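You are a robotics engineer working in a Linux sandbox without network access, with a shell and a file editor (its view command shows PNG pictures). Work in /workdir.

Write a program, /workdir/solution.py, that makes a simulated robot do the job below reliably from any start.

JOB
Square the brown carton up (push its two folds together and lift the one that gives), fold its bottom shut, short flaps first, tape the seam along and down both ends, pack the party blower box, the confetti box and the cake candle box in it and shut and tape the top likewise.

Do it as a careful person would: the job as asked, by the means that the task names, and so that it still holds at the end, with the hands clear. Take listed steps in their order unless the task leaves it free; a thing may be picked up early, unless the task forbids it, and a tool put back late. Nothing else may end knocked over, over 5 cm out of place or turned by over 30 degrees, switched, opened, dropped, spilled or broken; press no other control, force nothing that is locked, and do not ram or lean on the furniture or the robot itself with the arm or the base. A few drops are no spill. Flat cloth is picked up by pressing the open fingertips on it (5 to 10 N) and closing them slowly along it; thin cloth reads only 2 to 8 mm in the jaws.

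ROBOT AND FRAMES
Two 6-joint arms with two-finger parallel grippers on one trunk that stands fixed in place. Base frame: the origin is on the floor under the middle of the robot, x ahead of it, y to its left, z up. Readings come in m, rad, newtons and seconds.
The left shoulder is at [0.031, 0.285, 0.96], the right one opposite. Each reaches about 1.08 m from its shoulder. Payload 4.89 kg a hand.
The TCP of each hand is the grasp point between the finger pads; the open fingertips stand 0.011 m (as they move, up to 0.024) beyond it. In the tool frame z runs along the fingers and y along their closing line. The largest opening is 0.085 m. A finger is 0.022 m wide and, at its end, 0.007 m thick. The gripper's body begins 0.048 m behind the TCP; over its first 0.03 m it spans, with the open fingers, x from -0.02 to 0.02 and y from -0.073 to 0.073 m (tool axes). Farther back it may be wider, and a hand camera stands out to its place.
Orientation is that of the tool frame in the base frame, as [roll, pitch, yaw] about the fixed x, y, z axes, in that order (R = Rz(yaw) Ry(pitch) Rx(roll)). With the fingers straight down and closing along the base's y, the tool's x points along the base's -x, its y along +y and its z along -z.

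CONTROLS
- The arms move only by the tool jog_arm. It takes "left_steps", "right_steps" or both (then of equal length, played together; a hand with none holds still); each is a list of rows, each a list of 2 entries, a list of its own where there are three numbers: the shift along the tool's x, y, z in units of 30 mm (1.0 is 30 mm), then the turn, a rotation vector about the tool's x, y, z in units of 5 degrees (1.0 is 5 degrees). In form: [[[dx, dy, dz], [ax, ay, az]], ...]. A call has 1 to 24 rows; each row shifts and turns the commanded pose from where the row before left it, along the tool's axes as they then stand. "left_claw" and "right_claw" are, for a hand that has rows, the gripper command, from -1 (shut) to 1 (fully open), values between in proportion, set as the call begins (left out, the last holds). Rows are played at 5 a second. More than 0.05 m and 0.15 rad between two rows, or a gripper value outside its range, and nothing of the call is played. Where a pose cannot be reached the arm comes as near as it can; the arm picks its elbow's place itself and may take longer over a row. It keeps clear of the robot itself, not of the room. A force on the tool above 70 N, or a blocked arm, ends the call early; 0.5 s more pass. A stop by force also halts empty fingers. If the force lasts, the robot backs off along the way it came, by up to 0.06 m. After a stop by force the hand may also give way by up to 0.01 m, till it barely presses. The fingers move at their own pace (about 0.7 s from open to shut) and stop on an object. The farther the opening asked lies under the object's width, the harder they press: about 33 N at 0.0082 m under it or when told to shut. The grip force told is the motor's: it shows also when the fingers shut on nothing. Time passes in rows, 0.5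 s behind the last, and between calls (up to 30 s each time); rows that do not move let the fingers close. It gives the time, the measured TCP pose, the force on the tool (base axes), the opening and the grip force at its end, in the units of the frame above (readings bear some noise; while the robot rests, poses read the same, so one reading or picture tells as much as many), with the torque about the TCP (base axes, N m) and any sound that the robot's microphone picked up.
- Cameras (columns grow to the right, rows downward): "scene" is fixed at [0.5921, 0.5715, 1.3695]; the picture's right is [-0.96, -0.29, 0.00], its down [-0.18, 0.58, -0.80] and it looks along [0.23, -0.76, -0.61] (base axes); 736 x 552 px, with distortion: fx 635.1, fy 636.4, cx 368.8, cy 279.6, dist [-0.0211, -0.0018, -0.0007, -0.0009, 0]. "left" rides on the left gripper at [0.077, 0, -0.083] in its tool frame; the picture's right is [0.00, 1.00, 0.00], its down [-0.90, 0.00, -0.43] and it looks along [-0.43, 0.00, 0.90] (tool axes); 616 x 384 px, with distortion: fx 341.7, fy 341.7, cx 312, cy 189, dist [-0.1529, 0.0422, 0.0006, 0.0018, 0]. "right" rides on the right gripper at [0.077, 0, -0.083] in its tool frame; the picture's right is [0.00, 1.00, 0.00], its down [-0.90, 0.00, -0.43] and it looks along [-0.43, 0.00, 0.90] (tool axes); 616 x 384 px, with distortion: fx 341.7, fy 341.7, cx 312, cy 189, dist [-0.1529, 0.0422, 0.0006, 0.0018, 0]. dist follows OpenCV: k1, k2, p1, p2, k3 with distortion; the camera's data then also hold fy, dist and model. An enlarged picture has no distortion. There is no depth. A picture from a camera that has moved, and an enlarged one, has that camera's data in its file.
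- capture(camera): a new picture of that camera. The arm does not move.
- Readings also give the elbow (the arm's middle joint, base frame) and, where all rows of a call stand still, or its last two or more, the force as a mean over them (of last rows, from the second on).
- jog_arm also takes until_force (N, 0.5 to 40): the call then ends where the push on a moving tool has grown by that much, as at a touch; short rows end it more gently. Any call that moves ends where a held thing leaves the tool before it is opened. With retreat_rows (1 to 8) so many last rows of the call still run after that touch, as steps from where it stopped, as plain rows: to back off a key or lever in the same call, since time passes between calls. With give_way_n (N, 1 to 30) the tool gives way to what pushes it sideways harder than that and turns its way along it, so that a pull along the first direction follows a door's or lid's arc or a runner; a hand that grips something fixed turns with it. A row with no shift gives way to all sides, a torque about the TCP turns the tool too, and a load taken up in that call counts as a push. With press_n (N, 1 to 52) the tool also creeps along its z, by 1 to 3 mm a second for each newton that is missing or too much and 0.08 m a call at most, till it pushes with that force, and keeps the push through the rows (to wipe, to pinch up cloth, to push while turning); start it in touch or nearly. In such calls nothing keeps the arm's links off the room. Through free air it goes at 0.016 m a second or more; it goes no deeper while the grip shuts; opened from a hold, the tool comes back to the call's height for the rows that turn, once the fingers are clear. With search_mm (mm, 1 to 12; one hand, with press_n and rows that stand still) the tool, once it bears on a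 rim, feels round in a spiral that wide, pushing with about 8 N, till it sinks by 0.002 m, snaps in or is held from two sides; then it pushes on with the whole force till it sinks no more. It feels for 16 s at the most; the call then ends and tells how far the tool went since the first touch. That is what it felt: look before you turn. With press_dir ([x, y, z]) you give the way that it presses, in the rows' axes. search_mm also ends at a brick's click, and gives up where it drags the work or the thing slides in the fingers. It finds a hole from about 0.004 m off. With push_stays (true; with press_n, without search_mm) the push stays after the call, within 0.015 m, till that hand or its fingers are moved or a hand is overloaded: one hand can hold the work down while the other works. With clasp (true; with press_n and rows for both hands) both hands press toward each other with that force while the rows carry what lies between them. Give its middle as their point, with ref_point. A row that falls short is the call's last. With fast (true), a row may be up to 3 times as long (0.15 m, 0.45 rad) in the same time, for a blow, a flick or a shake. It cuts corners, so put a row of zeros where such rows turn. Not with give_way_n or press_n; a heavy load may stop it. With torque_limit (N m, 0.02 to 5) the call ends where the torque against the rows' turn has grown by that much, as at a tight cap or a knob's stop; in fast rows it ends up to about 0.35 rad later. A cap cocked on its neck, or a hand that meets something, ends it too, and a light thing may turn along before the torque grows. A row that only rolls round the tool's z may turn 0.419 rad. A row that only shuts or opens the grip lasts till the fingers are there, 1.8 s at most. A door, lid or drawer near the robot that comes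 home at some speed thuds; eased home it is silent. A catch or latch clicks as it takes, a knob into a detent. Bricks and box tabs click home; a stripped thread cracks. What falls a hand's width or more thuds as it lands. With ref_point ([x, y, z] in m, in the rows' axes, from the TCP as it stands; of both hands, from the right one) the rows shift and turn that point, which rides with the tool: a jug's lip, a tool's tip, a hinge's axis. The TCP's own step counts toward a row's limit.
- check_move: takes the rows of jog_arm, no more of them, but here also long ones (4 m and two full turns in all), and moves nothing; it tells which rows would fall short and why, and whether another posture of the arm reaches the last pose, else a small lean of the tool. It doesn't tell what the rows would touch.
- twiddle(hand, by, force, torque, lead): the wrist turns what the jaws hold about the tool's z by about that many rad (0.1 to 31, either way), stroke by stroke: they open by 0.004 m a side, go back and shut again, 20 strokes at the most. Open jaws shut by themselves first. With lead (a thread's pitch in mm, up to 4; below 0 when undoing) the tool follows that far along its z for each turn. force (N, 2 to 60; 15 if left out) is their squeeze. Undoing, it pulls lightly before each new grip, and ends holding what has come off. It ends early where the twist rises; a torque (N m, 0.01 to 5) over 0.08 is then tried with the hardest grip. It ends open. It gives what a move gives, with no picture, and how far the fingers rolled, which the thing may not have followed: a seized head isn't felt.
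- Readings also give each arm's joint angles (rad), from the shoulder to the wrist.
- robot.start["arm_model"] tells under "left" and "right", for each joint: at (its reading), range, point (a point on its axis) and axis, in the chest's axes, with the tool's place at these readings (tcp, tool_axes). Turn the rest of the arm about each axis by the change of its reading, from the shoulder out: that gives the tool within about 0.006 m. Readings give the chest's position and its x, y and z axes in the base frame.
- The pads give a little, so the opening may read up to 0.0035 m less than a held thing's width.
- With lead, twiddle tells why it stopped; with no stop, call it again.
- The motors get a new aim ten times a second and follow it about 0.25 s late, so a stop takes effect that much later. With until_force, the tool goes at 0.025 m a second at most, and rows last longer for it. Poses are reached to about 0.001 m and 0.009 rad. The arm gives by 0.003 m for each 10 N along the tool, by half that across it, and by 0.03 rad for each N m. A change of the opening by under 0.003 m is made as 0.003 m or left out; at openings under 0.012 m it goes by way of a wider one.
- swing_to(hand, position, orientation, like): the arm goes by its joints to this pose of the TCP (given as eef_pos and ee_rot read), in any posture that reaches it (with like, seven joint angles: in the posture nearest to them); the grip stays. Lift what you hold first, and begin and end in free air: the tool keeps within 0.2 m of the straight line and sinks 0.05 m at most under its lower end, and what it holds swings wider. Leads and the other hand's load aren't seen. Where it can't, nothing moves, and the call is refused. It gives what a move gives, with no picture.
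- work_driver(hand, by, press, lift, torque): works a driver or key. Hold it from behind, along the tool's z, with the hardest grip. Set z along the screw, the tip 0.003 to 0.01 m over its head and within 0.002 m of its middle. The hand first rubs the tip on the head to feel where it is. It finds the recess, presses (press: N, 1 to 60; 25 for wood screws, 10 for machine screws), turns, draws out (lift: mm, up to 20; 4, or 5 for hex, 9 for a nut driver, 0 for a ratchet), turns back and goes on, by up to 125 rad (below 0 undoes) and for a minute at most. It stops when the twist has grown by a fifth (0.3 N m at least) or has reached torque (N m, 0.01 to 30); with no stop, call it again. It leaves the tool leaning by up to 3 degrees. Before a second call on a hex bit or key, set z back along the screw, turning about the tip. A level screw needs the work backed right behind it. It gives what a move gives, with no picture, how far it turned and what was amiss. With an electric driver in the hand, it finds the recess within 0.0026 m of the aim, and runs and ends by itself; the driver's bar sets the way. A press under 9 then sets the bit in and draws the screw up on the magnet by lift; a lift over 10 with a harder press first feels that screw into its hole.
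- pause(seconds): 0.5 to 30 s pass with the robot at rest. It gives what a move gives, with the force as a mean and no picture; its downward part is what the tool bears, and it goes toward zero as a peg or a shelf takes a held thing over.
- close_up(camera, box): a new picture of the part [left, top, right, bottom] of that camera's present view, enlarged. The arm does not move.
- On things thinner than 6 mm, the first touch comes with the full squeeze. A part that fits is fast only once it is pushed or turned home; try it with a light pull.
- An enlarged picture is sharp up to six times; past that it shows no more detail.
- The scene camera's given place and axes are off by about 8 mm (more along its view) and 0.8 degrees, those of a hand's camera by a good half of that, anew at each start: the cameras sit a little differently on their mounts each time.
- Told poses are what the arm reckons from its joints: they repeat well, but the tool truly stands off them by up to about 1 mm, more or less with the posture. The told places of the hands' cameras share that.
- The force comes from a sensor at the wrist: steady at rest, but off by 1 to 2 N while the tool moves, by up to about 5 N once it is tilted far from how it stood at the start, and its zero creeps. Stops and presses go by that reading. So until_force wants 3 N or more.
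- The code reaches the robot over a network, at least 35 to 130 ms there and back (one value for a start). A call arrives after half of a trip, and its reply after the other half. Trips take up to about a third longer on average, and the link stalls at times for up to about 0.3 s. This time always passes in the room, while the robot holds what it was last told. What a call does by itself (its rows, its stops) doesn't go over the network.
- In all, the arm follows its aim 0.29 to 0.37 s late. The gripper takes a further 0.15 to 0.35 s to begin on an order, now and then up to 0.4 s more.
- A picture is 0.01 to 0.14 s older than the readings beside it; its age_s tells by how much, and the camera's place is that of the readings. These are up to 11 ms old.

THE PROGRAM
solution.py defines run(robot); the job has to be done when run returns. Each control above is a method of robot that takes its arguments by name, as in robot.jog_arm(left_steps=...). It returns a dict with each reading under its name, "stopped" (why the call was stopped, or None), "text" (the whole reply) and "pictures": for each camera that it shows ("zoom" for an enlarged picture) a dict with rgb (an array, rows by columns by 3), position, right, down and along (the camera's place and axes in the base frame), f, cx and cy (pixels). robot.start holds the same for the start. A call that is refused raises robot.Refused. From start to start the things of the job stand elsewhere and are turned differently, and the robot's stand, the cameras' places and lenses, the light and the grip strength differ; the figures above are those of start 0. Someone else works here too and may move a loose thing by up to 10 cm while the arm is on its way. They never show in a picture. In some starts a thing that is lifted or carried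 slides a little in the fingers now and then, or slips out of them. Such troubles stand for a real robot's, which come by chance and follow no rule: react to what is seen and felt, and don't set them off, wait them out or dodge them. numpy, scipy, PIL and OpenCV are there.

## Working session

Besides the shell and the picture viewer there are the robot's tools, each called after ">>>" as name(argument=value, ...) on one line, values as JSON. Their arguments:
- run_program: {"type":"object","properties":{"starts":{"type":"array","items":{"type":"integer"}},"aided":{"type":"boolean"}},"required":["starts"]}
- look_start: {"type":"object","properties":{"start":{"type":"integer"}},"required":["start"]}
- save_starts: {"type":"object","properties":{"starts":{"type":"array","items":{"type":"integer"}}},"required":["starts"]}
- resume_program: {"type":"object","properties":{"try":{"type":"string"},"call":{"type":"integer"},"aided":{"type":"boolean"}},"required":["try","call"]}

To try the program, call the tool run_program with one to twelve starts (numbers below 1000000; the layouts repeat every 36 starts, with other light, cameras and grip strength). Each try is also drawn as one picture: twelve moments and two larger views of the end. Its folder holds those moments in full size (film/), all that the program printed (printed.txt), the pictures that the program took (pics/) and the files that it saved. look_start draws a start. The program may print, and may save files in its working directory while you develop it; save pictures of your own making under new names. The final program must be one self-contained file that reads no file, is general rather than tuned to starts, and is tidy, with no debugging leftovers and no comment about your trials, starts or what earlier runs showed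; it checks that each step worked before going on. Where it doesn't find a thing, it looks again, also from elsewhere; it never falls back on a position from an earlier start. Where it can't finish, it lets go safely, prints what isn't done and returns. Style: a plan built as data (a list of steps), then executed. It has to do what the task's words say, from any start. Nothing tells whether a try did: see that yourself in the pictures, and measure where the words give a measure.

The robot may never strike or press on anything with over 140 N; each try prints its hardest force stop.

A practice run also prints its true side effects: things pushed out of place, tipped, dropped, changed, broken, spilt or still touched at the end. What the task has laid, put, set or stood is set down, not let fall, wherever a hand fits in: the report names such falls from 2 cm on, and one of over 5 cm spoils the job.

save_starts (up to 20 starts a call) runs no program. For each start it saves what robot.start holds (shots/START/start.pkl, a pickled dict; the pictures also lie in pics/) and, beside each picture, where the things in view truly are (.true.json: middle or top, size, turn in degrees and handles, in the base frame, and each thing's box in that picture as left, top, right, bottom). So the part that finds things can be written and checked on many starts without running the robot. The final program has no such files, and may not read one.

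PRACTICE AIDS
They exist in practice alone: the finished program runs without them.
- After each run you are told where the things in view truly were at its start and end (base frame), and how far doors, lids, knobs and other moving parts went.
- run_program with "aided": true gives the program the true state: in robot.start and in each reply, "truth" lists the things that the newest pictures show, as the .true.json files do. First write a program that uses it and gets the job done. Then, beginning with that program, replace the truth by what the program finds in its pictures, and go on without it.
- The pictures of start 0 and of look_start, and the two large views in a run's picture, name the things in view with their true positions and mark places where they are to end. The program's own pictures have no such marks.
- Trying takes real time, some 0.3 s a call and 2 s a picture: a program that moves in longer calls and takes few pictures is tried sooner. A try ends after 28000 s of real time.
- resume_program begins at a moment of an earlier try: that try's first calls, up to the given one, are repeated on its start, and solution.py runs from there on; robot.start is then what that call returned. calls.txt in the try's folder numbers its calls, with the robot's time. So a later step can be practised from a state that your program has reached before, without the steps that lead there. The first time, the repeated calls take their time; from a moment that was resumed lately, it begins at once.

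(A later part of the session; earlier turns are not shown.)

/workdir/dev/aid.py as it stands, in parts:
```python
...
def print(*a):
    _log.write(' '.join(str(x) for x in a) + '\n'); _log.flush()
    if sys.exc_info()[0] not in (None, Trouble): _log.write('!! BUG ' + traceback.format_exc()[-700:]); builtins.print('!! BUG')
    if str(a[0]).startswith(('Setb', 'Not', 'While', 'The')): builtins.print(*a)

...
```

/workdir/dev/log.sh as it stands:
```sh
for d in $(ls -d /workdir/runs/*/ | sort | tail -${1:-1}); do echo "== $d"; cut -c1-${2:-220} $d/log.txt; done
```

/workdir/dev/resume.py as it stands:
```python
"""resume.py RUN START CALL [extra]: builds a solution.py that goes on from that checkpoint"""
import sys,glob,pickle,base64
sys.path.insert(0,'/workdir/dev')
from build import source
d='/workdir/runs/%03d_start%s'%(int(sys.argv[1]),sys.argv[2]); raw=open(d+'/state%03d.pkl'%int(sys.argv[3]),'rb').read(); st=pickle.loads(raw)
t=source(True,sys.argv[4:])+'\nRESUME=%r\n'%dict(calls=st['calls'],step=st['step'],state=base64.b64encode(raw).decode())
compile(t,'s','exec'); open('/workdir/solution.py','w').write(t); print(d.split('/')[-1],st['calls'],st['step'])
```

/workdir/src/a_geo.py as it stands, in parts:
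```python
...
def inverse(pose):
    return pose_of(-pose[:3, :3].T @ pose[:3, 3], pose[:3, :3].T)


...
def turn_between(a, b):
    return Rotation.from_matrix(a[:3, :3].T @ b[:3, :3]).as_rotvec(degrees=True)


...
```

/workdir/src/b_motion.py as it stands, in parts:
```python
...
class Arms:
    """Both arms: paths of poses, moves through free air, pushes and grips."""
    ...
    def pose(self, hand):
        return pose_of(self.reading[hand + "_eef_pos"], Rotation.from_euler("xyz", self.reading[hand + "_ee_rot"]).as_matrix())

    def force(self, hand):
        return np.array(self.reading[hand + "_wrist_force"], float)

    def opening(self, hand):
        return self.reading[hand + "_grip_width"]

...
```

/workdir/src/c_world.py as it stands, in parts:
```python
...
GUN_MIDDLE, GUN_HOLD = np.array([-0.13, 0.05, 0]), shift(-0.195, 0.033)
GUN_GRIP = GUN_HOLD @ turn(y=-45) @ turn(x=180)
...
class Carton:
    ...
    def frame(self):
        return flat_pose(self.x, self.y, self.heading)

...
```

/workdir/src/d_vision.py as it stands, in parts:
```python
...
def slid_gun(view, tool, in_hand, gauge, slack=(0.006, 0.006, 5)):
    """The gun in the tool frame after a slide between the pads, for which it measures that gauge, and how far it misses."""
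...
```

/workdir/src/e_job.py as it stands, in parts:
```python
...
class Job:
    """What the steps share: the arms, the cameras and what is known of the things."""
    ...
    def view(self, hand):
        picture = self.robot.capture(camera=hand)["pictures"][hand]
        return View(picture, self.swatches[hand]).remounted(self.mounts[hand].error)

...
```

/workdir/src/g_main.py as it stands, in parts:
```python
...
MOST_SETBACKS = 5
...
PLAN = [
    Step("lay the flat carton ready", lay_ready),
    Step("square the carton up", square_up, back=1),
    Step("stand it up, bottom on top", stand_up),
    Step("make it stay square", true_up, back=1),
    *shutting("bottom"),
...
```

View /workdir/v/a.png

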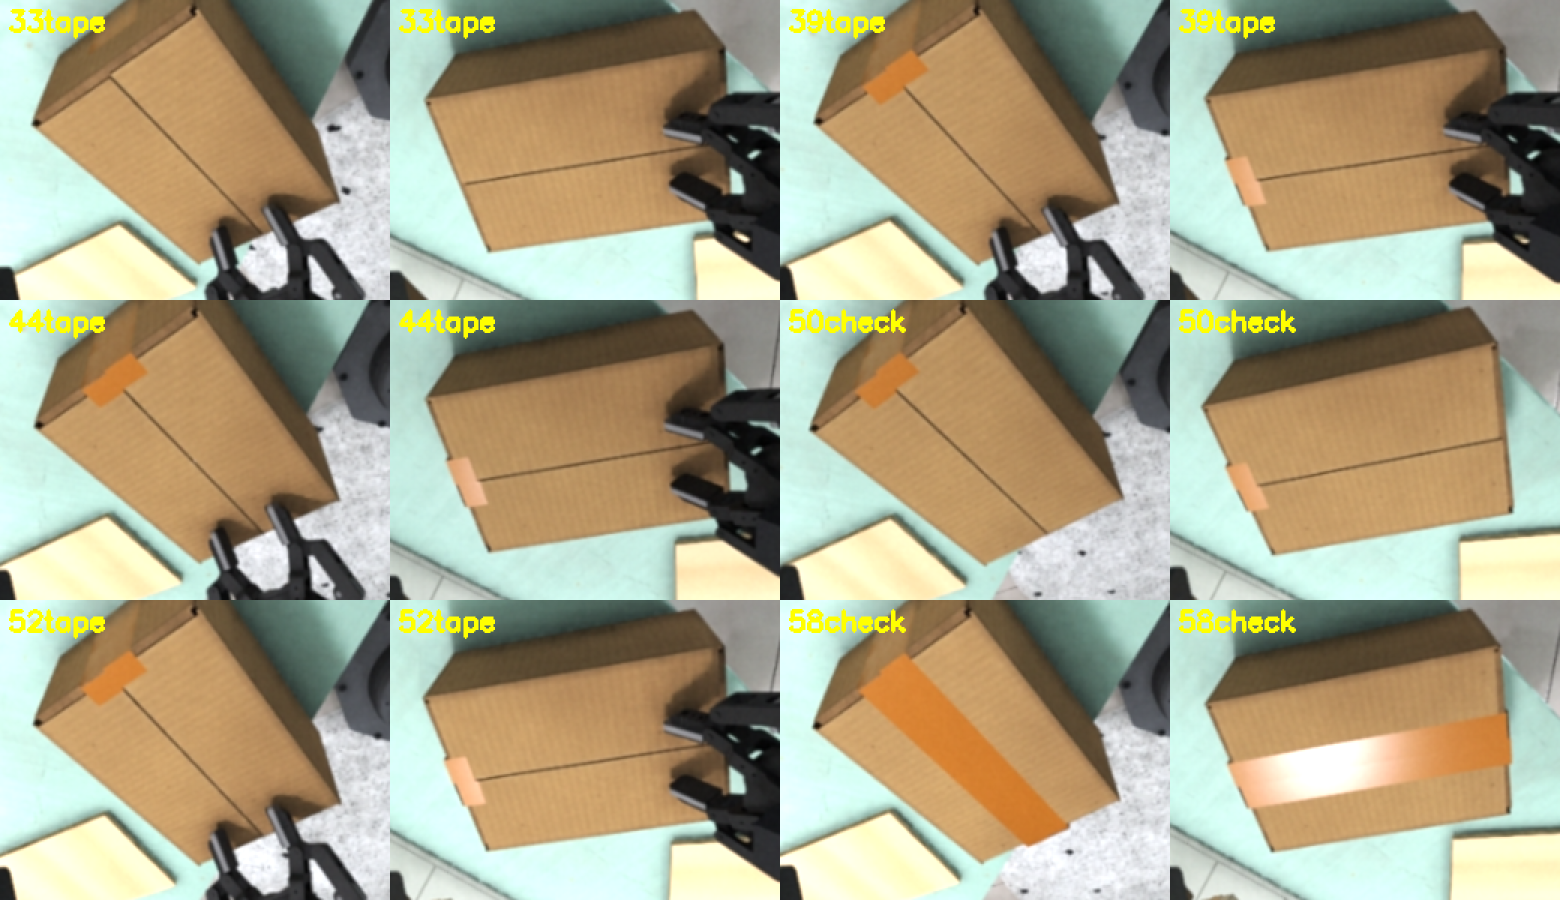

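```bash
cd /workdir; export OMP_NUM_THREADS=1 OPENBLAS_NUM_THREADS=1; cat > dev/x_verbose.py <<'E'

_play = Arms.play
WATCH = False
def _p(s, paths, options):
    try: return _play(s, paths, options)
    finally:
        r = s.reading; who = [f.name + ':%d' % f.lineno for f in traceback.extract_stack() if f.name not in ('_p', 'follow', 'g')][-2:]
        extra = ''
        if WATCH and 'right' in s.holding and 'gun' in s.holding['right'][0] and JOB[0].gauge is not None and 'right' in paths:
            v = JOB[0].view('right'); ih, miss = _slid(v, s.pose('right'), inverse(GUN_GRIP), JOB[0].gauge); d = inverse(GUN_HOLD) @ GUN_GRIP @ ih @ GUN_HOLD
            extra = 'gun %s %.1f m%.1f' % (1000 * d[[0, 2], 3], turn_between(np.eye(4), d)[1], 1000 * miss)
        F = JOB[0].world.carton.frame[:3, :3]
        print('    ', s.robot.calls, who[-1], *[x for h in paths for x in (h[0], s.force(h) @ F, np.round(np.array(r[h + '_torque']) @ s.pose(h)[:3, :3] * 10, 0), '%.4f' % s.opening(h))], (r['stopped'] or '')[:36], extra)
Arms.play = _p
_slid = slid_gun.__closure__[1].cell_contents if callable(slid_gun.__closure__[1].cell_contents) and slid_gun.__closure__[1].cell_contents.__name__ == 'slid_gun' else slid_gun.__closure__[0].cell_contents
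JOB = []
_init = Job.__init__
def _i(s, robot): _init(s, robot); JOB.append(s); s.world.left_end = s.world.left_end or 0.24
Job.__init__ = _i
def only(n):
    """stop after n steps of the plan from the resumed one"""
    k = [p.name for p in PLAN].index(RESUME_STEP); del PLAN[k + n:]
E
cat > /tmp/x.py <<'E'
RESUME_STEP='spread the long flaps'; only(1); MOST_SETBACKS=0
E
cat dev/build.py; python3 dev/resume.py 52 1013 303 dev/x_verbose.py /tmp/x.py
```

```text
"""build.py [aid] [extra.py ...]: joins src/ into solution.py"""
import sys,glob,json
sys.path.insert(0,'/workdir/dev')
def source(aid=False,extra=(),notes=False):
    parts=sorted(glob.glob('/workdir/src/[a-z]_*.py')); text=''.join(open(p).read() for p in parts)
    if aid:
        text+=open('/workdir/dev/aid.py').read()
    elif not notes: text=text.replace('            job.note(step.name)\n','')
    for e in extra: text+='\n'+open(e).read()
    return text
if __name__=='__main__':
    a=sys.argv[1:]; t=source('aid' in a,[x for x in a if x!='aid']); compile(t,'solution.py','exec'); open('/workdir/solution.py','w').write(t); print(t.count('\n'),'lines')
052_start1013 303 spread the long flaps
```

>>> resume_program(try="052_start1013", call=303, aided=true)

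```text
start 1013: the program ran to its end; ended at 742 s after 8 calls; force stops 0; side effects: none; picture: runs/053_start1013/film.png
truly, at the start (base frame, m): brown carton middle [0.82, -0.094, 0.742], turned -97.0 degrees; party blower box middle [0.887, 0.204, 0.768], turned 140.0 degrees; brown carton inside top [0.776, -0.089, 0.818], turned -97.0 degrees; confetti box middle [0.828, 0.13, 0.767], turned 144.0 degrees; cake candle box middle [0.947, 0.278, 0.763], turned 140.0 degrees; order board middle [0.887, 0.204, 0.745], turned 141.0 degrees; brown carton back bottom flap middle [0.714, -0.232, 0.751], turned to 0.0 degrees (shut 90.0, open 0.0); brown carton right bottom flap middle [0.714, -0.267, 0.744], turned to -0.0 degrees (shut 90.0, open 0.0); brown carton front bottom flap middle [0.732, -0.083, 0.742], turned to 0.0 degrees (shut 90.0, open 0.0); brown carton left bottom flap middle [0.74, -0.049, 0.748], turned to 0.0 degrees (shut 90.0, open 0.0); brown carton back wall middle [0.802, -0.243, 0.751], turned to 178.0 degrees (shut 90.0, open 0.0); brown carton right wall middle [0.798, -0.278, 0.744], turned to 2.0 degrees (shut 90.0, open 0.0)
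truly, at the end (base frame, m): brown carton middle [0.826, -0.142, 0.792], turned -40.0 degrees; party blower box middle [0.887, 0.204, 0.768], turned 140.0 degrees; confetti box middle [0.828, 0.13, 0.767], turned 144.0 degrees; cake candle box middle [0.947, 0.278, 0.763], turned 140.0 degrees; brown carton back top flap middle [0.731, -0.262, 0.881], turned to 1.2 degrees (shut 90.0, open 0.0)
truly, parts that move: brown carton back bottom flap turns from 90 (shut) to 0 (open) degrees: 0 at the start, -9.8 to 90.5 on the way, 90.3 at the end; brown carton right bottom flap turns from 90 (shut) to 0 (open) degrees: -0 at the start, -0 to 172 on the way, 90.2 at the end; brown carton front bottom flap turns from 90 (shut) to 0 (open) degrees: 0 at the start, -1.5 to 90.4 on the way, 90.3 at the end; brown carton left bottom flap turns from 90 (shut) to 0 (open) degrees: 0 at the start, 0 to 159.6 on the way, 90 at the end; brown carton back wall turns from 90 (shut) to 0 (open) degrees: 178 at the start, 45.3 to 178 on the way, 91.4 at the end; brown carton right wall turns from 90 (shut) to 0 (open) degrees: 2 at the start, 2 to 134.7 on the way, 88.6 at the end; brown carton left wall turns from 90 (shut) to 0 (open) degrees: 2 at the start, 2 to 134.7 on the way, 88.6 at the end; brown carton left top flap turns from 90 (shut) to 0 (open) degrees: 0 at the start, -0.9 to 0 on the way, -0.9 at the end
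Setback while trying to spread the long flaps: a hand has met something on its way in.
Not done: spread the long flaps.
```

```bash
cd /workdir; bash dev/log.sh 1 200
```

```text
== /workdir/runs/053_start1013/
# spread the long flaps t=720 call 304
     305 travel:383 l [-0.4  0.8  0.1] [-1.  1.  0.] 0.0000  
     306 travel:383 r [-1.2  1.   0.8] [ 1. -1.  0.] 0.0000  
     307 approach:289 l [-0.5 -1.4  2.8] [0. 1. 0.] 0.0000 r [-1.   0.4  0. ] [ 0. -1.  0.] 0.0000 stopped in row 3 (left hand): the fo 
Setback while trying to spread the long flaps: a hand has met something on its way in.
     308 back_off:393 l [-0.3  0.2 -0.6] [-1.  0.  0.] 0.0000  
     309 back_off:393 r [-1.3  1.   0.1] [ 1. -1.  0.] 0.0000  
     310 travel:383 l [ 0.1 -1.4  0.4] [-1.  1. -0.] 0.0000  
     311 travel:383 r [0.3 0.5 0. ] [ 1. -0.  0.] 0.0000  
Not done: spread the long flaps.
```

```bash
cd /workdir; wc -l src/*.py; ls dev; cat src/a_geo.py src/b_motion.py
```

```text
  204 src/a_geo.py
  194 src/b_motion.py
  148 src/c_world.py
  364 src/d_vision.py
  136 src/e_job.py
  654 src/f_steps.py
   61 src/g_main.py
 1761 total
aid.py
build.py
clasp.py
data.py
dr.py
dry.py
dry2.py
e1.py
ed.py
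edges.json
edges.py
last.sh
lay2.py
lay3.py
layouts.py
lib0.py
lib1.py
log.sh
mont.py
old_long.py
old_stand.py
packsim.py
plan_view.py
resume.py
revis.py
show.sh
vis.py
x1.py
x_cal.py
x_ends.py
x_t.py
x_verbose.py
zm.sh
"""Square up a flat carton, close and tape its bottom, pack three boxes, close and tape its top.

Poses are 4 x 4 matrices in the base frame, lengths are in metres and angles in degrees.
"""
import re
from collections import Counter, namedtuple
from copy import copy
from dataclasses import dataclass, replace
from functools import partial
from itertools import compress, product

import cv2
import numpy as np
from scipy.optimize import least_squares
from scipy.spatial.transform import Rotation

HANDS = ("left", "right")
UP = np.array([0.0, 0.0, 1.0])
TABLE = 0.74


class Trouble(Exception):
    """A move or a step did not come out as it should."""


# ---------------------------------------------------------------- geometry

def sin(angle):
    return np.sin(np.radians(angle))


def cos(angle):
    return np.cos(np.radians(angle))


def unit(vector):
    vector = np.asarray(vector, float)
    return vector / np.linalg.norm(vector, axis=-1, keepdims=True)


def wrap(angle, period=360.0):
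    return (angle + period / 2) % period - period / 2


def pose_of(point=(0, 0, 0), axes=np.eye(3)):
    pose = np.eye(4)
    pose[:3, :3], pose[:3, 3] = axes, point
    return pose


def shift(x=0.0, y=0.0, z=0.0):
    return pose_of((x, y, z))


def turn(x=0.0, y=0.0, z=0.0):
    """The turn by a rotation vector."""
    return pose_of(axes=cv2.Rodrigues(np.radians([x, y, z]).astype(float))[0])


def flat_pose(x, y, heading, z=TABLE):
    return shift(x, y, z) @ turn(z=heading)


def heading_of(pose):
    return np.degrees(np.arctan2(pose[1, 0], pose[0, 0]))


def place_of(pose):
    return pose[0, 3], pose[1, 3], heading_of(pose)


def inverse(pose):
    return pose_of(-pose[:3, :3].T @ pose[:3, 3], pose[:3, :3].T)


def apply(pose, points):
    return np.asarray(points, float) @ pose[:3, :3].T + pose[:3, 3]


def aim(point, along, side, tip=0.0):
    """The tool pose with its fingers along one way, its camera to one side and, so far ahead, this point."""
    z = unit(along)
    x = unit(np.asarray(side, float) - z * np.dot(side, z))
    return pose_of(np.asarray(point, float) - tip * z, np.column_stack([x, np.cross(z, x), z]))


def turn_between(a, b):
    return Rotation.from_matrix(a[:3, :3].T @ b[:3, :3]).as_rotvec(degrees=True)


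def apart(a, b):
    """Distance and angle between two poses."""
    return np.linalg.norm(a[:3, 3] - b[:3, 3]), np.linalg.norm(turn_between(a, b))


def blend(a, b, share):
    return shift(*(b[:3, 3] - a[:3, 3]) * share) @ a @ turn(*turn_between(a, b) * share)


Block = namedtuple("Block", "pose half")
RING = np.array([(a, b, 0) for a, b in product(np.linspace(-1, 1, 13), repeat=2) if max(abs(a), abs(b)) == 1])


def distance_to(block, points):
    """Signed distance of points from a block."""
    over = np.abs(apply(inverse(block.pose), points)) - block.half
    return np.linalg.norm(np.maximum(over, 0), axis=-1) + np.minimum(over.max(axis=-1), 0)


def footprint(block):
    """Points round a block's outline, just over the table."""
    return apply(block.pose, RING * block.half) * [1, 1, 0] + UP * (TABLE + 0.005)


def gap_between(a, b):
    return min(distance_to(a, footprint(b)).min(), distance_to(b, footprint(a)).min())


# ---------------------------------------------------------------- kinematics

SHOULDER = np.array([0.06, -0.42, 0.96])
UPPER_ARM, FOREARM, WRIST_SIDE, WRIST_OUT, HAND = 0.425, 0.392, 0.134, 0.1, 0.242
JOINT_LOW = np.array([-2.9, -1.6, 0.22, -1.1, 0.25, -3.02])
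JOINT_HIGH = np.array([2.9, 1.9, 2.8, 4.7, 2.89, 3.02])
MIRROR = {"left": np.diag([1.0, -1.0, 1.0, 1.0]), "right": np.eye(4)}


def other_than(hand):
    return HANDS[1 - HANDS.index(hand)]


def fingertip(opening):
    """How far the fingertips stand beyond the TCP."""
    return 0.024 - 0.013 * (opening / 0.085) ** 2


def joints_for(hand, pose):
    """The six joint angles (rad) of a tool pose, or None where it is out of reach."""
    tool = MIRROR[hand] @ pose @ MIRROR[hand]
    x_tool, z_tool = tool[:3, 0], tool[:3, 2]
    wrist = tool[:3, 3] - HAND * z_tool - SHOULDER
    radius = np.hypot(wrist[0], wrist[1])
    if radius < 0.25:
        return None
    pan = np.arctan2(wrist[1], wrist[0]) - np.arcsin(WRIST_SIDE / radius)
    out, side = np.array([np.cos(pan), np.sin(pan), 0]), np.array([-np.sin(pan), np.cos(pan), 0])
    pitch = np.arctan2(-z_tool @ out, -z_tool[2])
    link = np.cos(pitch) * out - np.sin(pitch) * UP
    far, high = (wrist - WRIST_OUT * link) @ out, (wrist - WRIST_OUT * link)[2]
    bend = (far ** 2 + high ** 2 - UPPER_ARM ** 2 - FOREARM ** 2) / (2 * UPPER_ARM * FOREARM)
    if abs(bend) > 1:
        return None
    elbow = np.arccos(bend)
    lift = np.arctan2(far, high) - np.arctan2(FOREARM * np.sin(elbow), UPPER_ARM + FOREARM * bend)
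    roll = np.arctan2(np.cross(-link, x_tool) @ z_tool, -link @ x_tool)
    angles = np.array([pan, lift, elbow, lift + elbow - pitch, np.arccos(np.clip(z_tool @ side, -1, 1)), roll])
    return angles if np.all((angles > JOINT_LOW) & (angles < JOINT_HIGH)) else None


def arm_at(hand, angles):
    """The tool pose at these joint angles and the points along the arm from the shoulder to the wrist."""
    pan, lift, elbow, nod, swing, roll = angles
    out, side = np.array([np.cos(pan), np.sin(pan), 0]), np.array([-np.sin(pan), np.cos(pan), 0])
    pitch = lift + elbow - nod
    upper = SHOULDER + UPPER_ARM * (np.sin(lift) * out + np.cos(lift) * UP)
    fore = upper + FOREARM * (np.sin(lift + elbow) * out + np.cos(lift + elbow) * UP)
    link = np.cos(pitch) * out - np.sin(pitch) * UP
    wrist = fore + WRIST_SIDE * side + WRIST_OUT * link
    z_tool = -(np.sin(pitch) * out + np.cos(pitch) * UP) * np.sin(swing) + side * np.cos(swing)
    x_tool = -link * np.cos(roll) - np.cross(z_tool, link) * np.sin(roll)
    tool = aim(wrist + HAND * z_tool, z_tool, x_tool)
    points = [SHOULDER + WRIST_SIDE * side, upper + WRIST_SIDE * side, upper, fore, fore + WRIST_SIDE * side, wrist]
    return MIRROR[hand] @ tool @ MIRROR[hand], apply(MIRROR[hand], points)


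def reaches(hand, poses):
    """Whether the arm can follow these poses without a leap of its joints."""
    angles = [joints_for(hand, pose) for pose in poses]
    return all(q is not None for q in angles) and all(np.abs(a - b).max() < 2 for a, b in zip(angles, angles[1:]))


def balls(start, end, radius, count):
    return np.column_stack([np.linspace(start, end, count), np.full(count, radius)])


def gripper_balls(opening):
    """Balls (x, y, z, radius) that fill the gripper and its camera, in the tool frame."""
    tip, knuckle = fingertip(opening), 0.042 + 0.013 * min(1, opening / 0.05)
    parts = [balls((0, 0, -0.26), (0, 0, -0.11), 0.04, 6), balls((-0.04, 0, -0.11), (0.085, 0, -0.098), 0.018, 6)]
    for way in (1, -1):
        parts.append(balls((0, way * 0.02, -0.08), (0, way * knuckle, -0.062), 0.019, 3))
        parts.append(balls((0, way * (opening / 2 + 0.012), tip - 0.045), (0, way * (opening / 2 + 0.004), tip - 0.009), 0.009, 3))
    return np.vstack(parts)


def arm_balls(hand, angles, carried):
    """Balls that fill the arm and what it carries, in the base frame."""
    tool, points = arm_at(hand, angles)
    links = zip(points, points[1:], (0.055, 0.058, 0.04, 0.042, 0.042), (7, 3, 9, 4, 3))
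    return np.vstack([balls(*link) for link in links] + [np.column_stack([apply(tool, carried[:, :3]), carried[:, 3]])])


def gap_of_balls(a, b):
    return (np.linalg.norm(a[:, None, :3] - b[None, :, :3], axis=2) - a[:, None, 3] - b[None, :, 3]).min()


# ---------------------------------------------------------------- motion

REST = {"left": aim((0.48, 0.30, 1.12), -UP, (-1, 0, 0)), "right": aim((0.48, -0.50, 1.12), -UP, (-1, 0, 0))}


def rows_along(poses):
    return [[((inverse(a) @ b)[:3, 3] / 0.03).tolist(), (turn_between(a, b) / 5).tolist()] for a, b in zip(poses, poses[1:])]


class Arms:
    """Both arms: paths of poses, moves through free air, pushes and grips."""

    def __init__(self, robot, obstacles):
        self.robot, self.obstacles, self.reading = robot, obstacles, robot.start
        self.aimed = {hand: self.pose(hand) for hand in HANDS}
        self.holding = {}
        self.load = {hand: np.zeros((0, 4)) for hand in HANDS}

    def pose(self, hand):
        return pose_of(self.reading[hand + "_eef_pos"], Rotation.from_euler("xyz", self.reading[hand + "_ee_rot"]).as_matrix())

    def force(self, hand):
        return np.array(self.reading[hand + "_wrist_force"], float)

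    def opening(self, hand):
        return self.reading[hand + "_grip_width"]

    def joints(self, hand):
        return np.array(self.reading[hand + "_joint angles"], float)[[0, 1, 3, 4, 5, 6]]

    def carried(self, hand):
        return np.vstack([gripper_balls(self.opening(hand)), self.load[hand]])

    def forget_aims(self):
        self.aimed = {hand: self.pose(hand) for hand in HANDS}

    def follow(self, step=0.03, swing=7.0, rest=0, grips=None, until=None, **paths):
        """Takes the hands through their poses, side by side. Returns whether a touch ended it."""
        paths = {hand: path if isinstance(path, list) else [path] for hand, path in paths.items()}
        dense = {hand: [self.aimed[hand]] for hand in paths}
        for goals in zip(*paths.values()):
            spans = np.array([apart(dense[hand][-1], goal) for hand, goal in zip(paths, goals)]) / (step, swing)
            count = max(1, int(np.ceil(spans.max() - 1e-6)))
            for hand, goal in zip(paths, goals):
                start = dense[hand][-1]
                dense[hand] += [blend(start, goal, (k + 1) / count) for k in range(count)]
        ahead = {hand: poses[1:] + [poses[-1]] * rest for hand, poses in dense.items()}
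        options = {hand + "_claw": float(np.clip(width / 0.0425 - 1, -1, 1)) for hand, width in (grips or {}).items()}
        if until:
            options["until_force"] = until
        while any(ahead.values()):
            played = self.play({hand: poses[:24] for hand, poses in ahead.items()}, options)
            if played is None:
                return True
            ahead = {hand: poses[played:] for hand, poses in ahead.items()}
        return False

    def play(self, paths, options):
        """One call of the robot. Returns how many rows are done with, or None after a touch."""
        rows = {hand + "_steps": rows_along([self.aimed[hand]] + poses) for hand, poses in paths.items()}
        try:
            self.reading = self.robot.jog_arm(**rows, **options)
        except self.robot.Refused as refusal:
            raise Trouble(f"a move was refused: {refusal}") from refusal
        stop = self.reading["stopped"]
        left = re.search(r"row (\d+) \((\w+) hand\): the held thing left", stop or "")
        for hand, (what, least) in list(self.holding.items()):
            if self.opening(hand) < least or (left and left[2] == hand):
                self.note_empty(hand)
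                raise Trouble(f"{what} has slipped out of the fingers")
        if not stop and "short" not in self.reading["text"]:
            self.aimed.update({hand: poses[-1] for hand, poses in paths.items()})
            return len(next(iter(paths.values())))
        self.forget_aims()
        if stop and "as much as was asked" in stop:
            return None
        if left:
            return max(1, int(left[1]) - 2)
        raise Trouble(f"a move ended early: {stop or 'out of reach'}")

    def approach(self, newtons=12, **paths):
        """Goes the last stretch toward a thing, ready to stop."""
        if self.follow(step=0.02, until=newtons, **paths):
            raise Trouble("a hand has met something on its way in")

    def nudge(self, step=0.03, **shifts):
        self.follow(step=step, **{hand: shift(*way) @ self.aimed[hand] for hand, way in shifts.items()})

    def grip(self, **widths):
        self.follow(rest=4, grips=widths, **{hand: self.aimed[hand] for hand in widths})

    def take(self, hand, width, least, most, what):
        """Closes the fingers to that width and checks that the thing is between them."""
        self.grip(**{hand: width})
        found = self.opening(hand)
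        if not least < found < most:
            self.grip(**{hand: found + 0.025})
            raise Trouble(f"{what} was not between the fingers, which read {found:.3f} m")
        self.holding[hand] = (what, least)

    def note_empty(self, hand):
        self.holding.pop(hand, None)
        self.load[hand] = np.zeros((0, 4))

    def release(self, hand, width):
        self.note_empty(hand)
        self.grip(**{hand: width})

    def push(self, newtons, within, give=0.0004, zero=None, **ways):
        """Advances hands along their ways till each bears with that force; give is in m per newton."""
        zero = zero or {hand: self.force(hand) for hand in ways}
        gone = dict.fromkeys(ways, 0.0)
        while max(gone.values()) < within:
            lack = {hand: newtons + (self.force(hand) - zero[hand]) @ way for hand, way in ways.items()}
            if max(lack.values()) < 0.15 * newtons:
                return
            strides = {hand: float(np.clip(lack[hand] * give, 0, 0.007)) for hand in ways}
            self.follow(step=0.004, rest=1, **{hand: shift(*way * strides[hand]) @ self.aimed[hand] for hand, way in ways.items()})
            gone = {hand: gone[hand] + strides[hand] for hand in ways}
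        raise Trouble("a push met nothing")

    def gaps(self, hand, postures):
        """The least gaps between the arm in these postures and the room, and between it and the other arm."""
        other = other_than(hand)
        beside, carried = arm_balls(other, self.joints(other), self.carried(other)), self.carried(hand)
        own = np.vstack([arm_balls(hand, angles, carried) for angles in postures])
        room = min((distance_to(block, own[:, :3]) - own[:, 3]).min() for block in self.obstacles())
        return room, gap_of_balls(own, beside) - 0.01

    def fits(self, hand, pose, gap=0.02):
        angles = joints_for(hand, pose)
        return angles is not None and min(self.gaps(hand, [angles])) > gap

    def allowed(self, hand, postures):
        """Whether the robot itself finds the arm clear of the other one along this way."""
        picks = np.unique(np.linspace(0, len(postures) - 1, 24).round().astype(int))
        rows = rows_along([self.aimed[hand]] + [arm_at(hand, postures[pick])[0] for pick in picks])
        try:
            return "short" not in self.robot.check_move(**{hand + "_steps": rows})["text"]
        except self.robot.Refused:
            return False

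    def way_to(self, hand, goal):
        """Joint angles along a clear way: the straight one, or else a higher one or one by the arm's own side."""
        start, end = self.joints(hand), joints_for(hand, goal)
        if end is None:
            raise Trouble(f"the {hand} hand cannot reach where it has to go")
        wanted = min(0.035, min(self.gaps(hand, [start, end])) - 0.004)
        middle = REST[hand][:3, 3] + (0.05, 0, 0.1)

        def raised(pose, lift, share):
            return joints_for(hand, shift(*lift * UP + share * (middle - pose[:3, 3])) @ pose)

        tight, detours = [], ((0, 0), (0.06, 0), (0.12, 0.15), (0.15, 0.4), (0, 0.4), (0.1, 0.8))
        for a, b in sorted(product(range(len(detours)), repeat=2), key=sum):
            stops = [start, raised(self.pose(hand), *detours[a]) if a else start, raised(goal, *detours[b]), end]
            if any(stop is None for stop in stops):
                continue
            way = np.vstack([np.linspace(p, q, 2 + int(np.abs(q - p).max() / 0.1))[1:] for p, q in zip(stops, stops[1:])])
            room, between = self.gaps(hand, way)
            if min(room, between) < wanted:
                tight.append((min(room, between), between, way))
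            elif between > 0.1 or self.allowed(hand, way):
                return way
        for gap, between, way in sorted(tight, key=lambda found: -found[0])[:6]:
            if gap > min(wanted, 0.0) and (between > 0.1 or self.allowed(hand, way)):
                return way
        raise Trouble(f"the {hand} hand has no clear way")

    def travel(self, hand, goal, grip=None):
        """Goes through free air by the joints."""
        poses, kept = [arm_at(hand, angles)[0] for angles in self.way_to(hand, goal)], [self.aimed[hand]]
        for pose, after in zip(poses, poses[1:]):
            far, angle = apart(kept[-1], after)
            if far > 0.04 or angle > 8:
                kept.append(pose)
        self.follow(step=0.045, swing=8.3, grips=None if grip is None else {hand: grip}, **{hand: kept[1:] + [goal]})

    def back_off(self, hand):
        """Draws the hand back along its fingers and then up, till it is clear of the things."""
        way = [self.pose(hand)]
        for stride in [-0.02 * way[0][:3, 2]] * 2 + [0.03 * UP] * 8:
            here, further = joints_for(hand, way[-1]), shift(*stride) @ way[-1]
            if here is None or self.gaps(hand, [here])[0] > 0.02 or joints_for(hand, further) is None:
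                break
            way.append(further)
        self.follow(step=0.02, **{hand: way})

    def retire(self, *hands):
        for hand in hands:
            if apart(self.aimed[hand], REST[hand])[0] > 0.01:
                self.travel(hand, REST[hand])
```

```bash
cd /workdir; cat src/c_world.py src/e_job.py src/g_main.py
```

```text
# ---------------------------------------------------------------- the things

LONG, SHORT, WALL, FLAP, CARD = 0.223, 0.153, 0.101, 0.076, 0.0035
FRONT, LEFT, BACK, RIGHT = range(4)
BOXES = {"party blower box": (0.12, 0.05, 0.035), "confetti box": (0.08, 0.052, 0.032),
         "cake candle box": (0.09, 0.045, 0.024)}
BOARD = (0.17, 0.28, 0.011)
TABLE_CORNER = 0.07

# The tape gun's frame lies in its roller, with x from the handle to the roller and y toward the roll.
GUN_HEIGHT, ROLLER = 0.029, 0.012
GUN_MIDDLE, GUN_HOLD = np.array([-0.13, 0.05, 0]), shift(-0.195, 0.033)
GUN_GRIP = GUN_HOLD @ turn(y=-45) @ turn(x=180)
GUN_BALLS = np.vstack([balls((-0.28, 0.033, 0), (-0.16, 0.033, 0), 0.018, 5), balls((-0.06, 0.02, 0), (-0.005, 0.005, 0), 0.03, 3),
                       [(-0.1035, 0.059, 0, 0.058)]])


@dataclass(frozen=True)
class Carton:
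    """The carton as a tube of four walls, with the flaps of the end that is being worked on.

    Its frame lies on the table under its middle, with y along the long walls. Standing, the end that
    is worked on is on top; lying, it points along -x and the back wall is the roof.
    """
    x: float
    y: float
    heading: float
    corner: float = 2.0
    flaps: tuple = (0.0, 0.0, 0.0, 0.0)
    lying: bool = True
    sealed: bool = False

    @property
    def frame(self):
        return flat_pose(self.x, self.y, self.heading)

    @property
    def half_depth(self):
        return SHORT / 2 * sin(self.corner)

    @property
    def skew(self):
        """How far the front wall's middle lies to the left of the carton's."""
        return SHORT / 2 * cos(self.corner)

    @property
    def middle(self):
        return self.half_depth + CARD / 2 if self.lying else WALL / 2 + (CARD if self.sealed else FLAP)

    @property
    def rim(self):
        return self.middle + WALL / 2

    @property
    def body(self):
        """The frame in the middle of the tube, with z out of the end that is worked on."""
        return self.frame @ shift(z=self.middle) @ turn(y=-90 * self.lying)

    @property
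    def block(self):
        ahead = WALL / 2 + FLAP * max(0.0, cos(min(np.abs(self.flaps))))
        behind = WALL / 2 + (CARD if self.sealed else FLAP)
        flare = FLAP * max(0.0, sin(-min(self.flaps)))
        half = np.array([self.half_depth + CARD + flare, LONG / 2 + abs(self.skew), (ahead + behind) / 2])
        return Block(self.body @ shift(z=(ahead - behind) / 2), half)

    def plates(self):
        """The walls and the flaps as thin blocks: x along the rim, y out of the carton, z away from the hinge."""
        plates, depth, skew = [], self.half_depth, self.skew
        walls = (((-depth, skew), 90, LONG), ((0, LONG / 2), self.corner - 90, SHORT),
                 ((depth, -skew), -90, LONG), ((0, -LONG / 2), self.corner + 90, SHORT))
        for ((x, y), heading, width), fold in zip(walls, self.flaps):
            wall, hinge = self.body @ shift(x, y) @ turn(z=heading), WALL / 2 - (CARD if width == SHORT else 0)
            plates.append(Block(wall, np.array([width / 2, CARD / 2, hinge])))
            flap = np.array([width / 2 - (0.004 if width == SHORT else 0.002), CARD / 2, FLAP / 2])
            plates.append(Block(wall @ shift(z=hinge) @ turn(x=fold) @ shift(z=FLAP / 2), flap))
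            plates.append(Block(wall @ shift(z=-hinge) @ turn(x=180 - 90 * self.sealed) @ shift(z=FLAP / 2), flap))
        return plates

    def at(self, frame, **changes):
        return replace(self, x=frame[0, 3], y=frame[1, 3], heading=heading_of(frame), **changes)


def gun_blocks(gun):
    return [Block(gun @ shift(-0.075, 0.05), np.array([0.088, 0.0625, GUN_HEIGHT])),
            Block(gun @ shift(-0.225, 0.033), np.array([0.07, 0.014, 0.018]))]


def box_block(name, pose):
    return Block(pose, np.array(BOXES[name]) / 2)


def as_it_lies(name, pose):
    """The level frame of a box that lies flat or on its side, with its length, width and height in that frame."""
    length, width, height = BOXES[name]
    return (pose, length, width, height) if pose[2, 2] > 0.7 else (pose @ turn(x=-90), length, height, width)


class World:
    """Where the things were last seen."""

    def __init__(self):
        self.edge = self.left_end = self.board = self.gun = self.gun_home = self.carton = None
        self.other_states = []
        self.boxes = {}
        self.packed = []
        self.held = set()

    @property
    def stack(self):
        """How high the packed boxes stand over the table."""
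        return CARD + 0.001 + sum(BOXES[name][2] for name in self.packed)

    def in_carton(self, pose):
        return self.carton.sealed and bool(np.all(np.abs(apply(inverse(self.carton.frame), pose[:3, 3])[:2]) < (SHORT / 2, LONG / 2)))

    def inside_table(self, points):
        """How far these points keep from the table's near edge, its left end and the round corner between them."""
        beyond = np.maximum([self.edge + TABLE_CORNER - points[:, 0], points[:, 1] + TABLE_CORNER - self.left_end], 0)
        return TABLE_CORNER - np.hypot(*beyond).max()

    def floor_under(self, pose):
        """How high over the table a box rests at that place."""
        if self.in_carton(pose):
            return self.stack if abs(apply(inverse(self.carton.frame), pose[:3, 3])[1]) < 0.035 else CARD
        return BOARD[2] * np.all(np.abs(apply(inverse(self.board), pose[:3, 3])[:2]) < np.array(BOARD[:2]) / 2)

    def boxes_besides(self, name):
        return [box_block(other, pose) for other, pose in self.boxes.items() if other != name]

    def left_things(self):
        blocks = [box_block(name, pose) for name, pose in self.boxes.items() if name not in self.held]
        return blocks + ([] if self.board is None else [Block(self.board, np.array(BOARD) / 2)])

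    def right_things(self):
        return [] if self.gun is None or "gun" in self.held else gun_blocks(self.gun)

    def obstacles(self):
        """The table, the strip behind the work where other things stand, the robot's stand and the things of the job."""
        edge = self.edge or 0.5
        blocks = [Block(shift(edge + 0.4, 0, TABLE - 0.05), np.array([0.4, 1.0, 0.05])),
                  Block(shift(max(edge, 0.57) + 0.62, 0, TABLE + 0.1), np.array([0.2, 0.6, 0.1])),
                  Block(shift(0.02, 0, 0.4), np.array([0.19, 0.56, 0.41]))]
        if self.carton is not None and "carton" not in self.held:
            blocks += [state.block for state in (self.carton, *self.other_states)]
        return blocks + self.left_things() + self.right_things()


# ---------------------------------------------------------------- looking

CAMERA = pose_of((0.077, 0, -0.083), np.column_stack([(0, 1, 0), unit((-0.903, 0, -0.43)), unit((-0.43, 0, 0.903))]))
# Two rounds of views over the table: hand, target, and azimuth and elevation of the camera from there.
SURVEYS = ([("left", (0.80, 0.17), 180, 72), ("left", (0.80, 0.05), 115, 58), ("left", (0.80, 0.10), -125, 62),
            ("right", (0.78, -0.48), 180, 72), ("right", (0.80, -0.10), -150, 66), ("right", (0.78, -0.28), -105, 56),
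            ("right", (0.78, -0.33), 125, 62)],
           [("left", (0.70, 0.20), 140, 78), ("left", (0.74, -0.05), 75, 66), ("left", (0.72, -0.20), 150, 84),
            ("right", (0.72, -0.22), -130, 84), ("right", (0.72, -0.58), -140, 70), ("right", (0.86, -0.52), 150, 60)])
FLAT_CARTON = Carton(0.8, -0.2, 0.0)
LEAST_SHARE, LEAST_MATCH = 0.56, 0.2


def view_pose(target, azimuth, elevation, distance):
    """The tool pose whose camera sees the target from there, clear of the fingers."""
    out = np.array([cos(azimuth), sin(azimuth), 0])
    along = -out * cos(elevation - 5) - UP * sin(elevation - 5)
    right = np.cross(out, UP)
    eye = np.asarray(target) + distance * (out * cos(elevation) + UP * sin(elevation))
    return pose_of(eye, np.column_stack([right, np.cross(along, right), along])) @ inverse(CAMERA)


class Job:
    """What the steps share: the arms, the cameras and what is known of the things."""

    def __init__(self, robot):
        self.robot, self.world = robot, World()
        self.arms = Arms(robot, self.world.obstacles)
        self.mounts = dict.fromkeys(HANDS, TOLD_MOUNT)
        self.swatches = {hand: [] for hand in HANDS}
        self.put_down = self.gauge = None

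    def view(self, hand):
        picture = self.robot.capture(camera=hand)["pictures"][hand]
        return View(picture, self.swatches[hand]).remounted(self.mounts[hand].error)

    def look(self, hand, target, azimuth, elevation, distance):
        """The view of the target from there, or from as near there as the arm gets."""
        offsets = sorted(product((0, 15, -15, 30, -30, 50, -50), (0, 10, -10, 20), (0, 0.06)), key=lambda o: abs(o[0]) + 1.5 * abs(o[1]) + 300 * o[2])
        for round_, up, away in offsets:
            pose = view_pose(target, azimuth + round_, min(88, elevation + up), distance + away)
            if self.arms.fits(hand, pose, 0.03):
                self.arms.travel(hand, pose, grip=0.085)
                return self.view(hand)
        raise Trouble("there is no place to look from")

    def survey(self):
        """Finds all the things of the job, from a second round of views if one is missing."""
        views = {hand: [] for hand in HANDS}
        for places in SURVEYS:
            for hand, (x, y), azimuth, elevation in places:
                self.arms.retire(other_than(hand))
                views[hand].append(self.look(hand, (x, y, TABLE), azimuth, elevation, 0.48))
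            missing = self.find_things(views["left"], views["right"])
            if missing is None:
                return
        raise Trouble(f"the {missing} is not to be seen")

    def find_things(self, left, right):
        """Notes where these views show the things. Returns the name of the first that they do not show."""
        world = self.world
        states = [world.carton or FLAT_CARTON] + world.other_states
        starts = [(x, y, states[0].heading + turned) for x, y in blobs(right, "carton", TABLE + states[0].middle) for turned in (-30, 0, 30)]
        if not self.note_carton(right, states, starts):
            return "carton"
        right = [view.remounted(self.mounts["right"].error) for view in right]
        views = left + right
        if world.edge is None:
            world.edge, world.left_end = find_table(views)
        gun = search(right, "gun", GUN_RESTS, 360)
        boxes = {name: search(views, name, box_rests(name, BOARD[2])[:1]) for name in BOXES if name not in world.packed}
        for name, fit in {"gun": gun, **boxes}.items():
            if fit.match < LEAST_MATCH:
                return name
        middle = np.mean([fit.thing for fit in boxes.values()], axis=0) if world.board is None else world.board
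        board = find_resting(views, "board", [shift(z=BOARD[2] / 2)], all_ways([middle[:2, 3]]))
        if board.match < LEAST_MATCH:
            return "board"
        world.gun, world.board = gun.thing, board.thing
        for name, fit in boxes.items():
            world.boxes[name] = find_resting(views, name, box_rests(name, world.floor_under(fit.thing))[:1], [place_of(fit.thing)]).thing
        return None

    def note_carton(self, views, states, starts=()):
        """Takes the carton to be in the state that these views of the right hand bear out best, if they bear out any."""
        carton, mount, share = max((find_carton(views, state, self.mounts["right"], starts) for state in states), key=lambda found: found[2])
        if share > LEAST_SHARE:
            self.world.carton, self.world.other_states, self.mounts["right"] = carton, [], mount
        return share > LEAST_SHARE

    def see_carton(self, guess, *other_states, keep_left=False):
        """Finds the carton, which should be as guessed but may be in one of the other states. Returns the views."""
        self.world.carton, self.world.other_states = guess, list(other_states)
        if not keep_left:
            self.arms.retire("left")
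        sides = ((-175, 60), (-110, 55)) if guess.lying else ((guess.heading - 125, 52), (guess.heading + 170, 62))
        for round_, up, away in ((0, 0, 0), (-20, 8, 0.07)):
            views = [self.look("right", guess.block.pose[:3, 3], azimuth + round_, elevation + up, (0.48 if guess.lying else 0.44) + away)
                     for azimuth, elevation in sides]
            if self.note_carton(views, [guess, *other_states]):
                return views
        raise Trouble("the carton is not as it should be")

    def see_gun(self):
        """Takes a closer look at the tape gun on the table."""
        last = self.world.gun @ shift(*GUN_MIDDLE)
        view = self.look("right", apply(self.world.gun, (-0.185, 0.04, 0)), 180, 76, 0.38)
        fit = find_resting([view], "gun", GUN_RESTS, [place_of(last)])
        if fit.match < LEAST_MATCH or apart(last, fit.thing @ shift(*GUN_MIDDLE))[0] > 0.04:
            raise Trouble("the tape gun is not where it should be")
        self.world.gun = fit.thing

    def see_box(self, hand, name):
        """Takes a closer look at a box from where the hand hovers over it."""
        last = self.world.boxes[name]
        fit = find_resting([self.view(hand)], name, box_rests(name, self.world.floor_under(last)), [place_of(last)])
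        if fit.match < LEAST_MATCH or apart(last, fit.thing)[0] > 0.022:
            raise Trouble(f"the {name} is not where it should be")
        self.world.boxes[name] = fit.thing

    def gauge_gun(self):
        """Notes how the gun that has just been gripped shows in the hand."""
        view, gun = self.view("right"), self.arms.pose("right") @ inverse(GUN_GRIP)
        self.gauge = gun_gauge(view, gun, gun_marks(view, gun))
        if abs(self.gauge[-1] - HANDLE_FRONT) > 0.009:
            raise Trouble("the tape gun's handle is not gripped at the right place")

    def gun_in_hand(self):
        """The held gun's pose in the tool frame, with any slide since it was gripped, or None where that cannot be told."""
        gripped = inverse(GUN_GRIP)
        in_hand, miss = slid_gun(self.view("right"), self.arms.pose("right"), gripped, self.gauge)
        if miss > 0.0015:
            return None
        return in_hand if apart(gripped, in_hand)[0] > 0.005 else gripped


# ---------------------------------------------------------------- the plan

# After a setback the robot lets go, looks at everything afresh and goes on from so many steps back.
Step = namedtuple("Step", "name act back", defaults=[0])
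MOST_SETBACKS = 5


def shutting(end):
    return [Step(f"fold the {end}'s short flaps", fold_short_flaps),
            Step(f"fold the {end}'s long flaps", fold_long_flaps),
            Step(f"tape the {end}", tape_seam),
            Step(f"put the tape gun back after the {end}", put_gun_back),
            Step(f"check the {end}'s tape", check_tape, back=2)]


PLAN = [
    Step("lay the flat carton ready", lay_ready),
    Step("square the carton up", square_up, back=1),
    Step("stand it up, bottom on top", stand_up),
    Step("make it stay square", true_up, back=1),
    *shutting("bottom"),
    Step("tip the carton on its side", tip_over),
    Step("stand it on its bottom", stand_up),
    Step("spread the long flaps", spread_long_flaps),
    *(Step("pack the " + name, partial(pack, name=name)) for name in BOXES),
    *shutting("top"),
    Step("take the hands away", lambda job: job.arms.retire(*HANDS)),
]


def make_safe(job):
    """Returns whether the hands could be emptied and taken away."""
    for _ in range(3):
        try:
            let_go(job)
            return True
        except Exception as trouble:
            print(f"While letting go: {trouble}.")
    return False


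def run(robot):
    job, number, setbacks, unsure = Job(robot), 0, Counter(), True
    while number < len(PLAN):
        step = PLAN[number]
        try:
            if unsure:
                job.survey()
            job.note(step.name)
            step.act(job)
            number, unsure = number + 1, False
        except Exception as trouble:
            print(f"Setback while trying to {step.name}: {trouble}.")
            setbacks[step.name] += 1
            if not make_safe(job) or setbacks[step.name] > MOST_SETBACKS:
                print("Not done: " + "; ".join(rest.name for rest in PLAN[number:]) + ".")
                return
            number, unsure = number - step.back, True
    print("The carton is packed and taped.")
```

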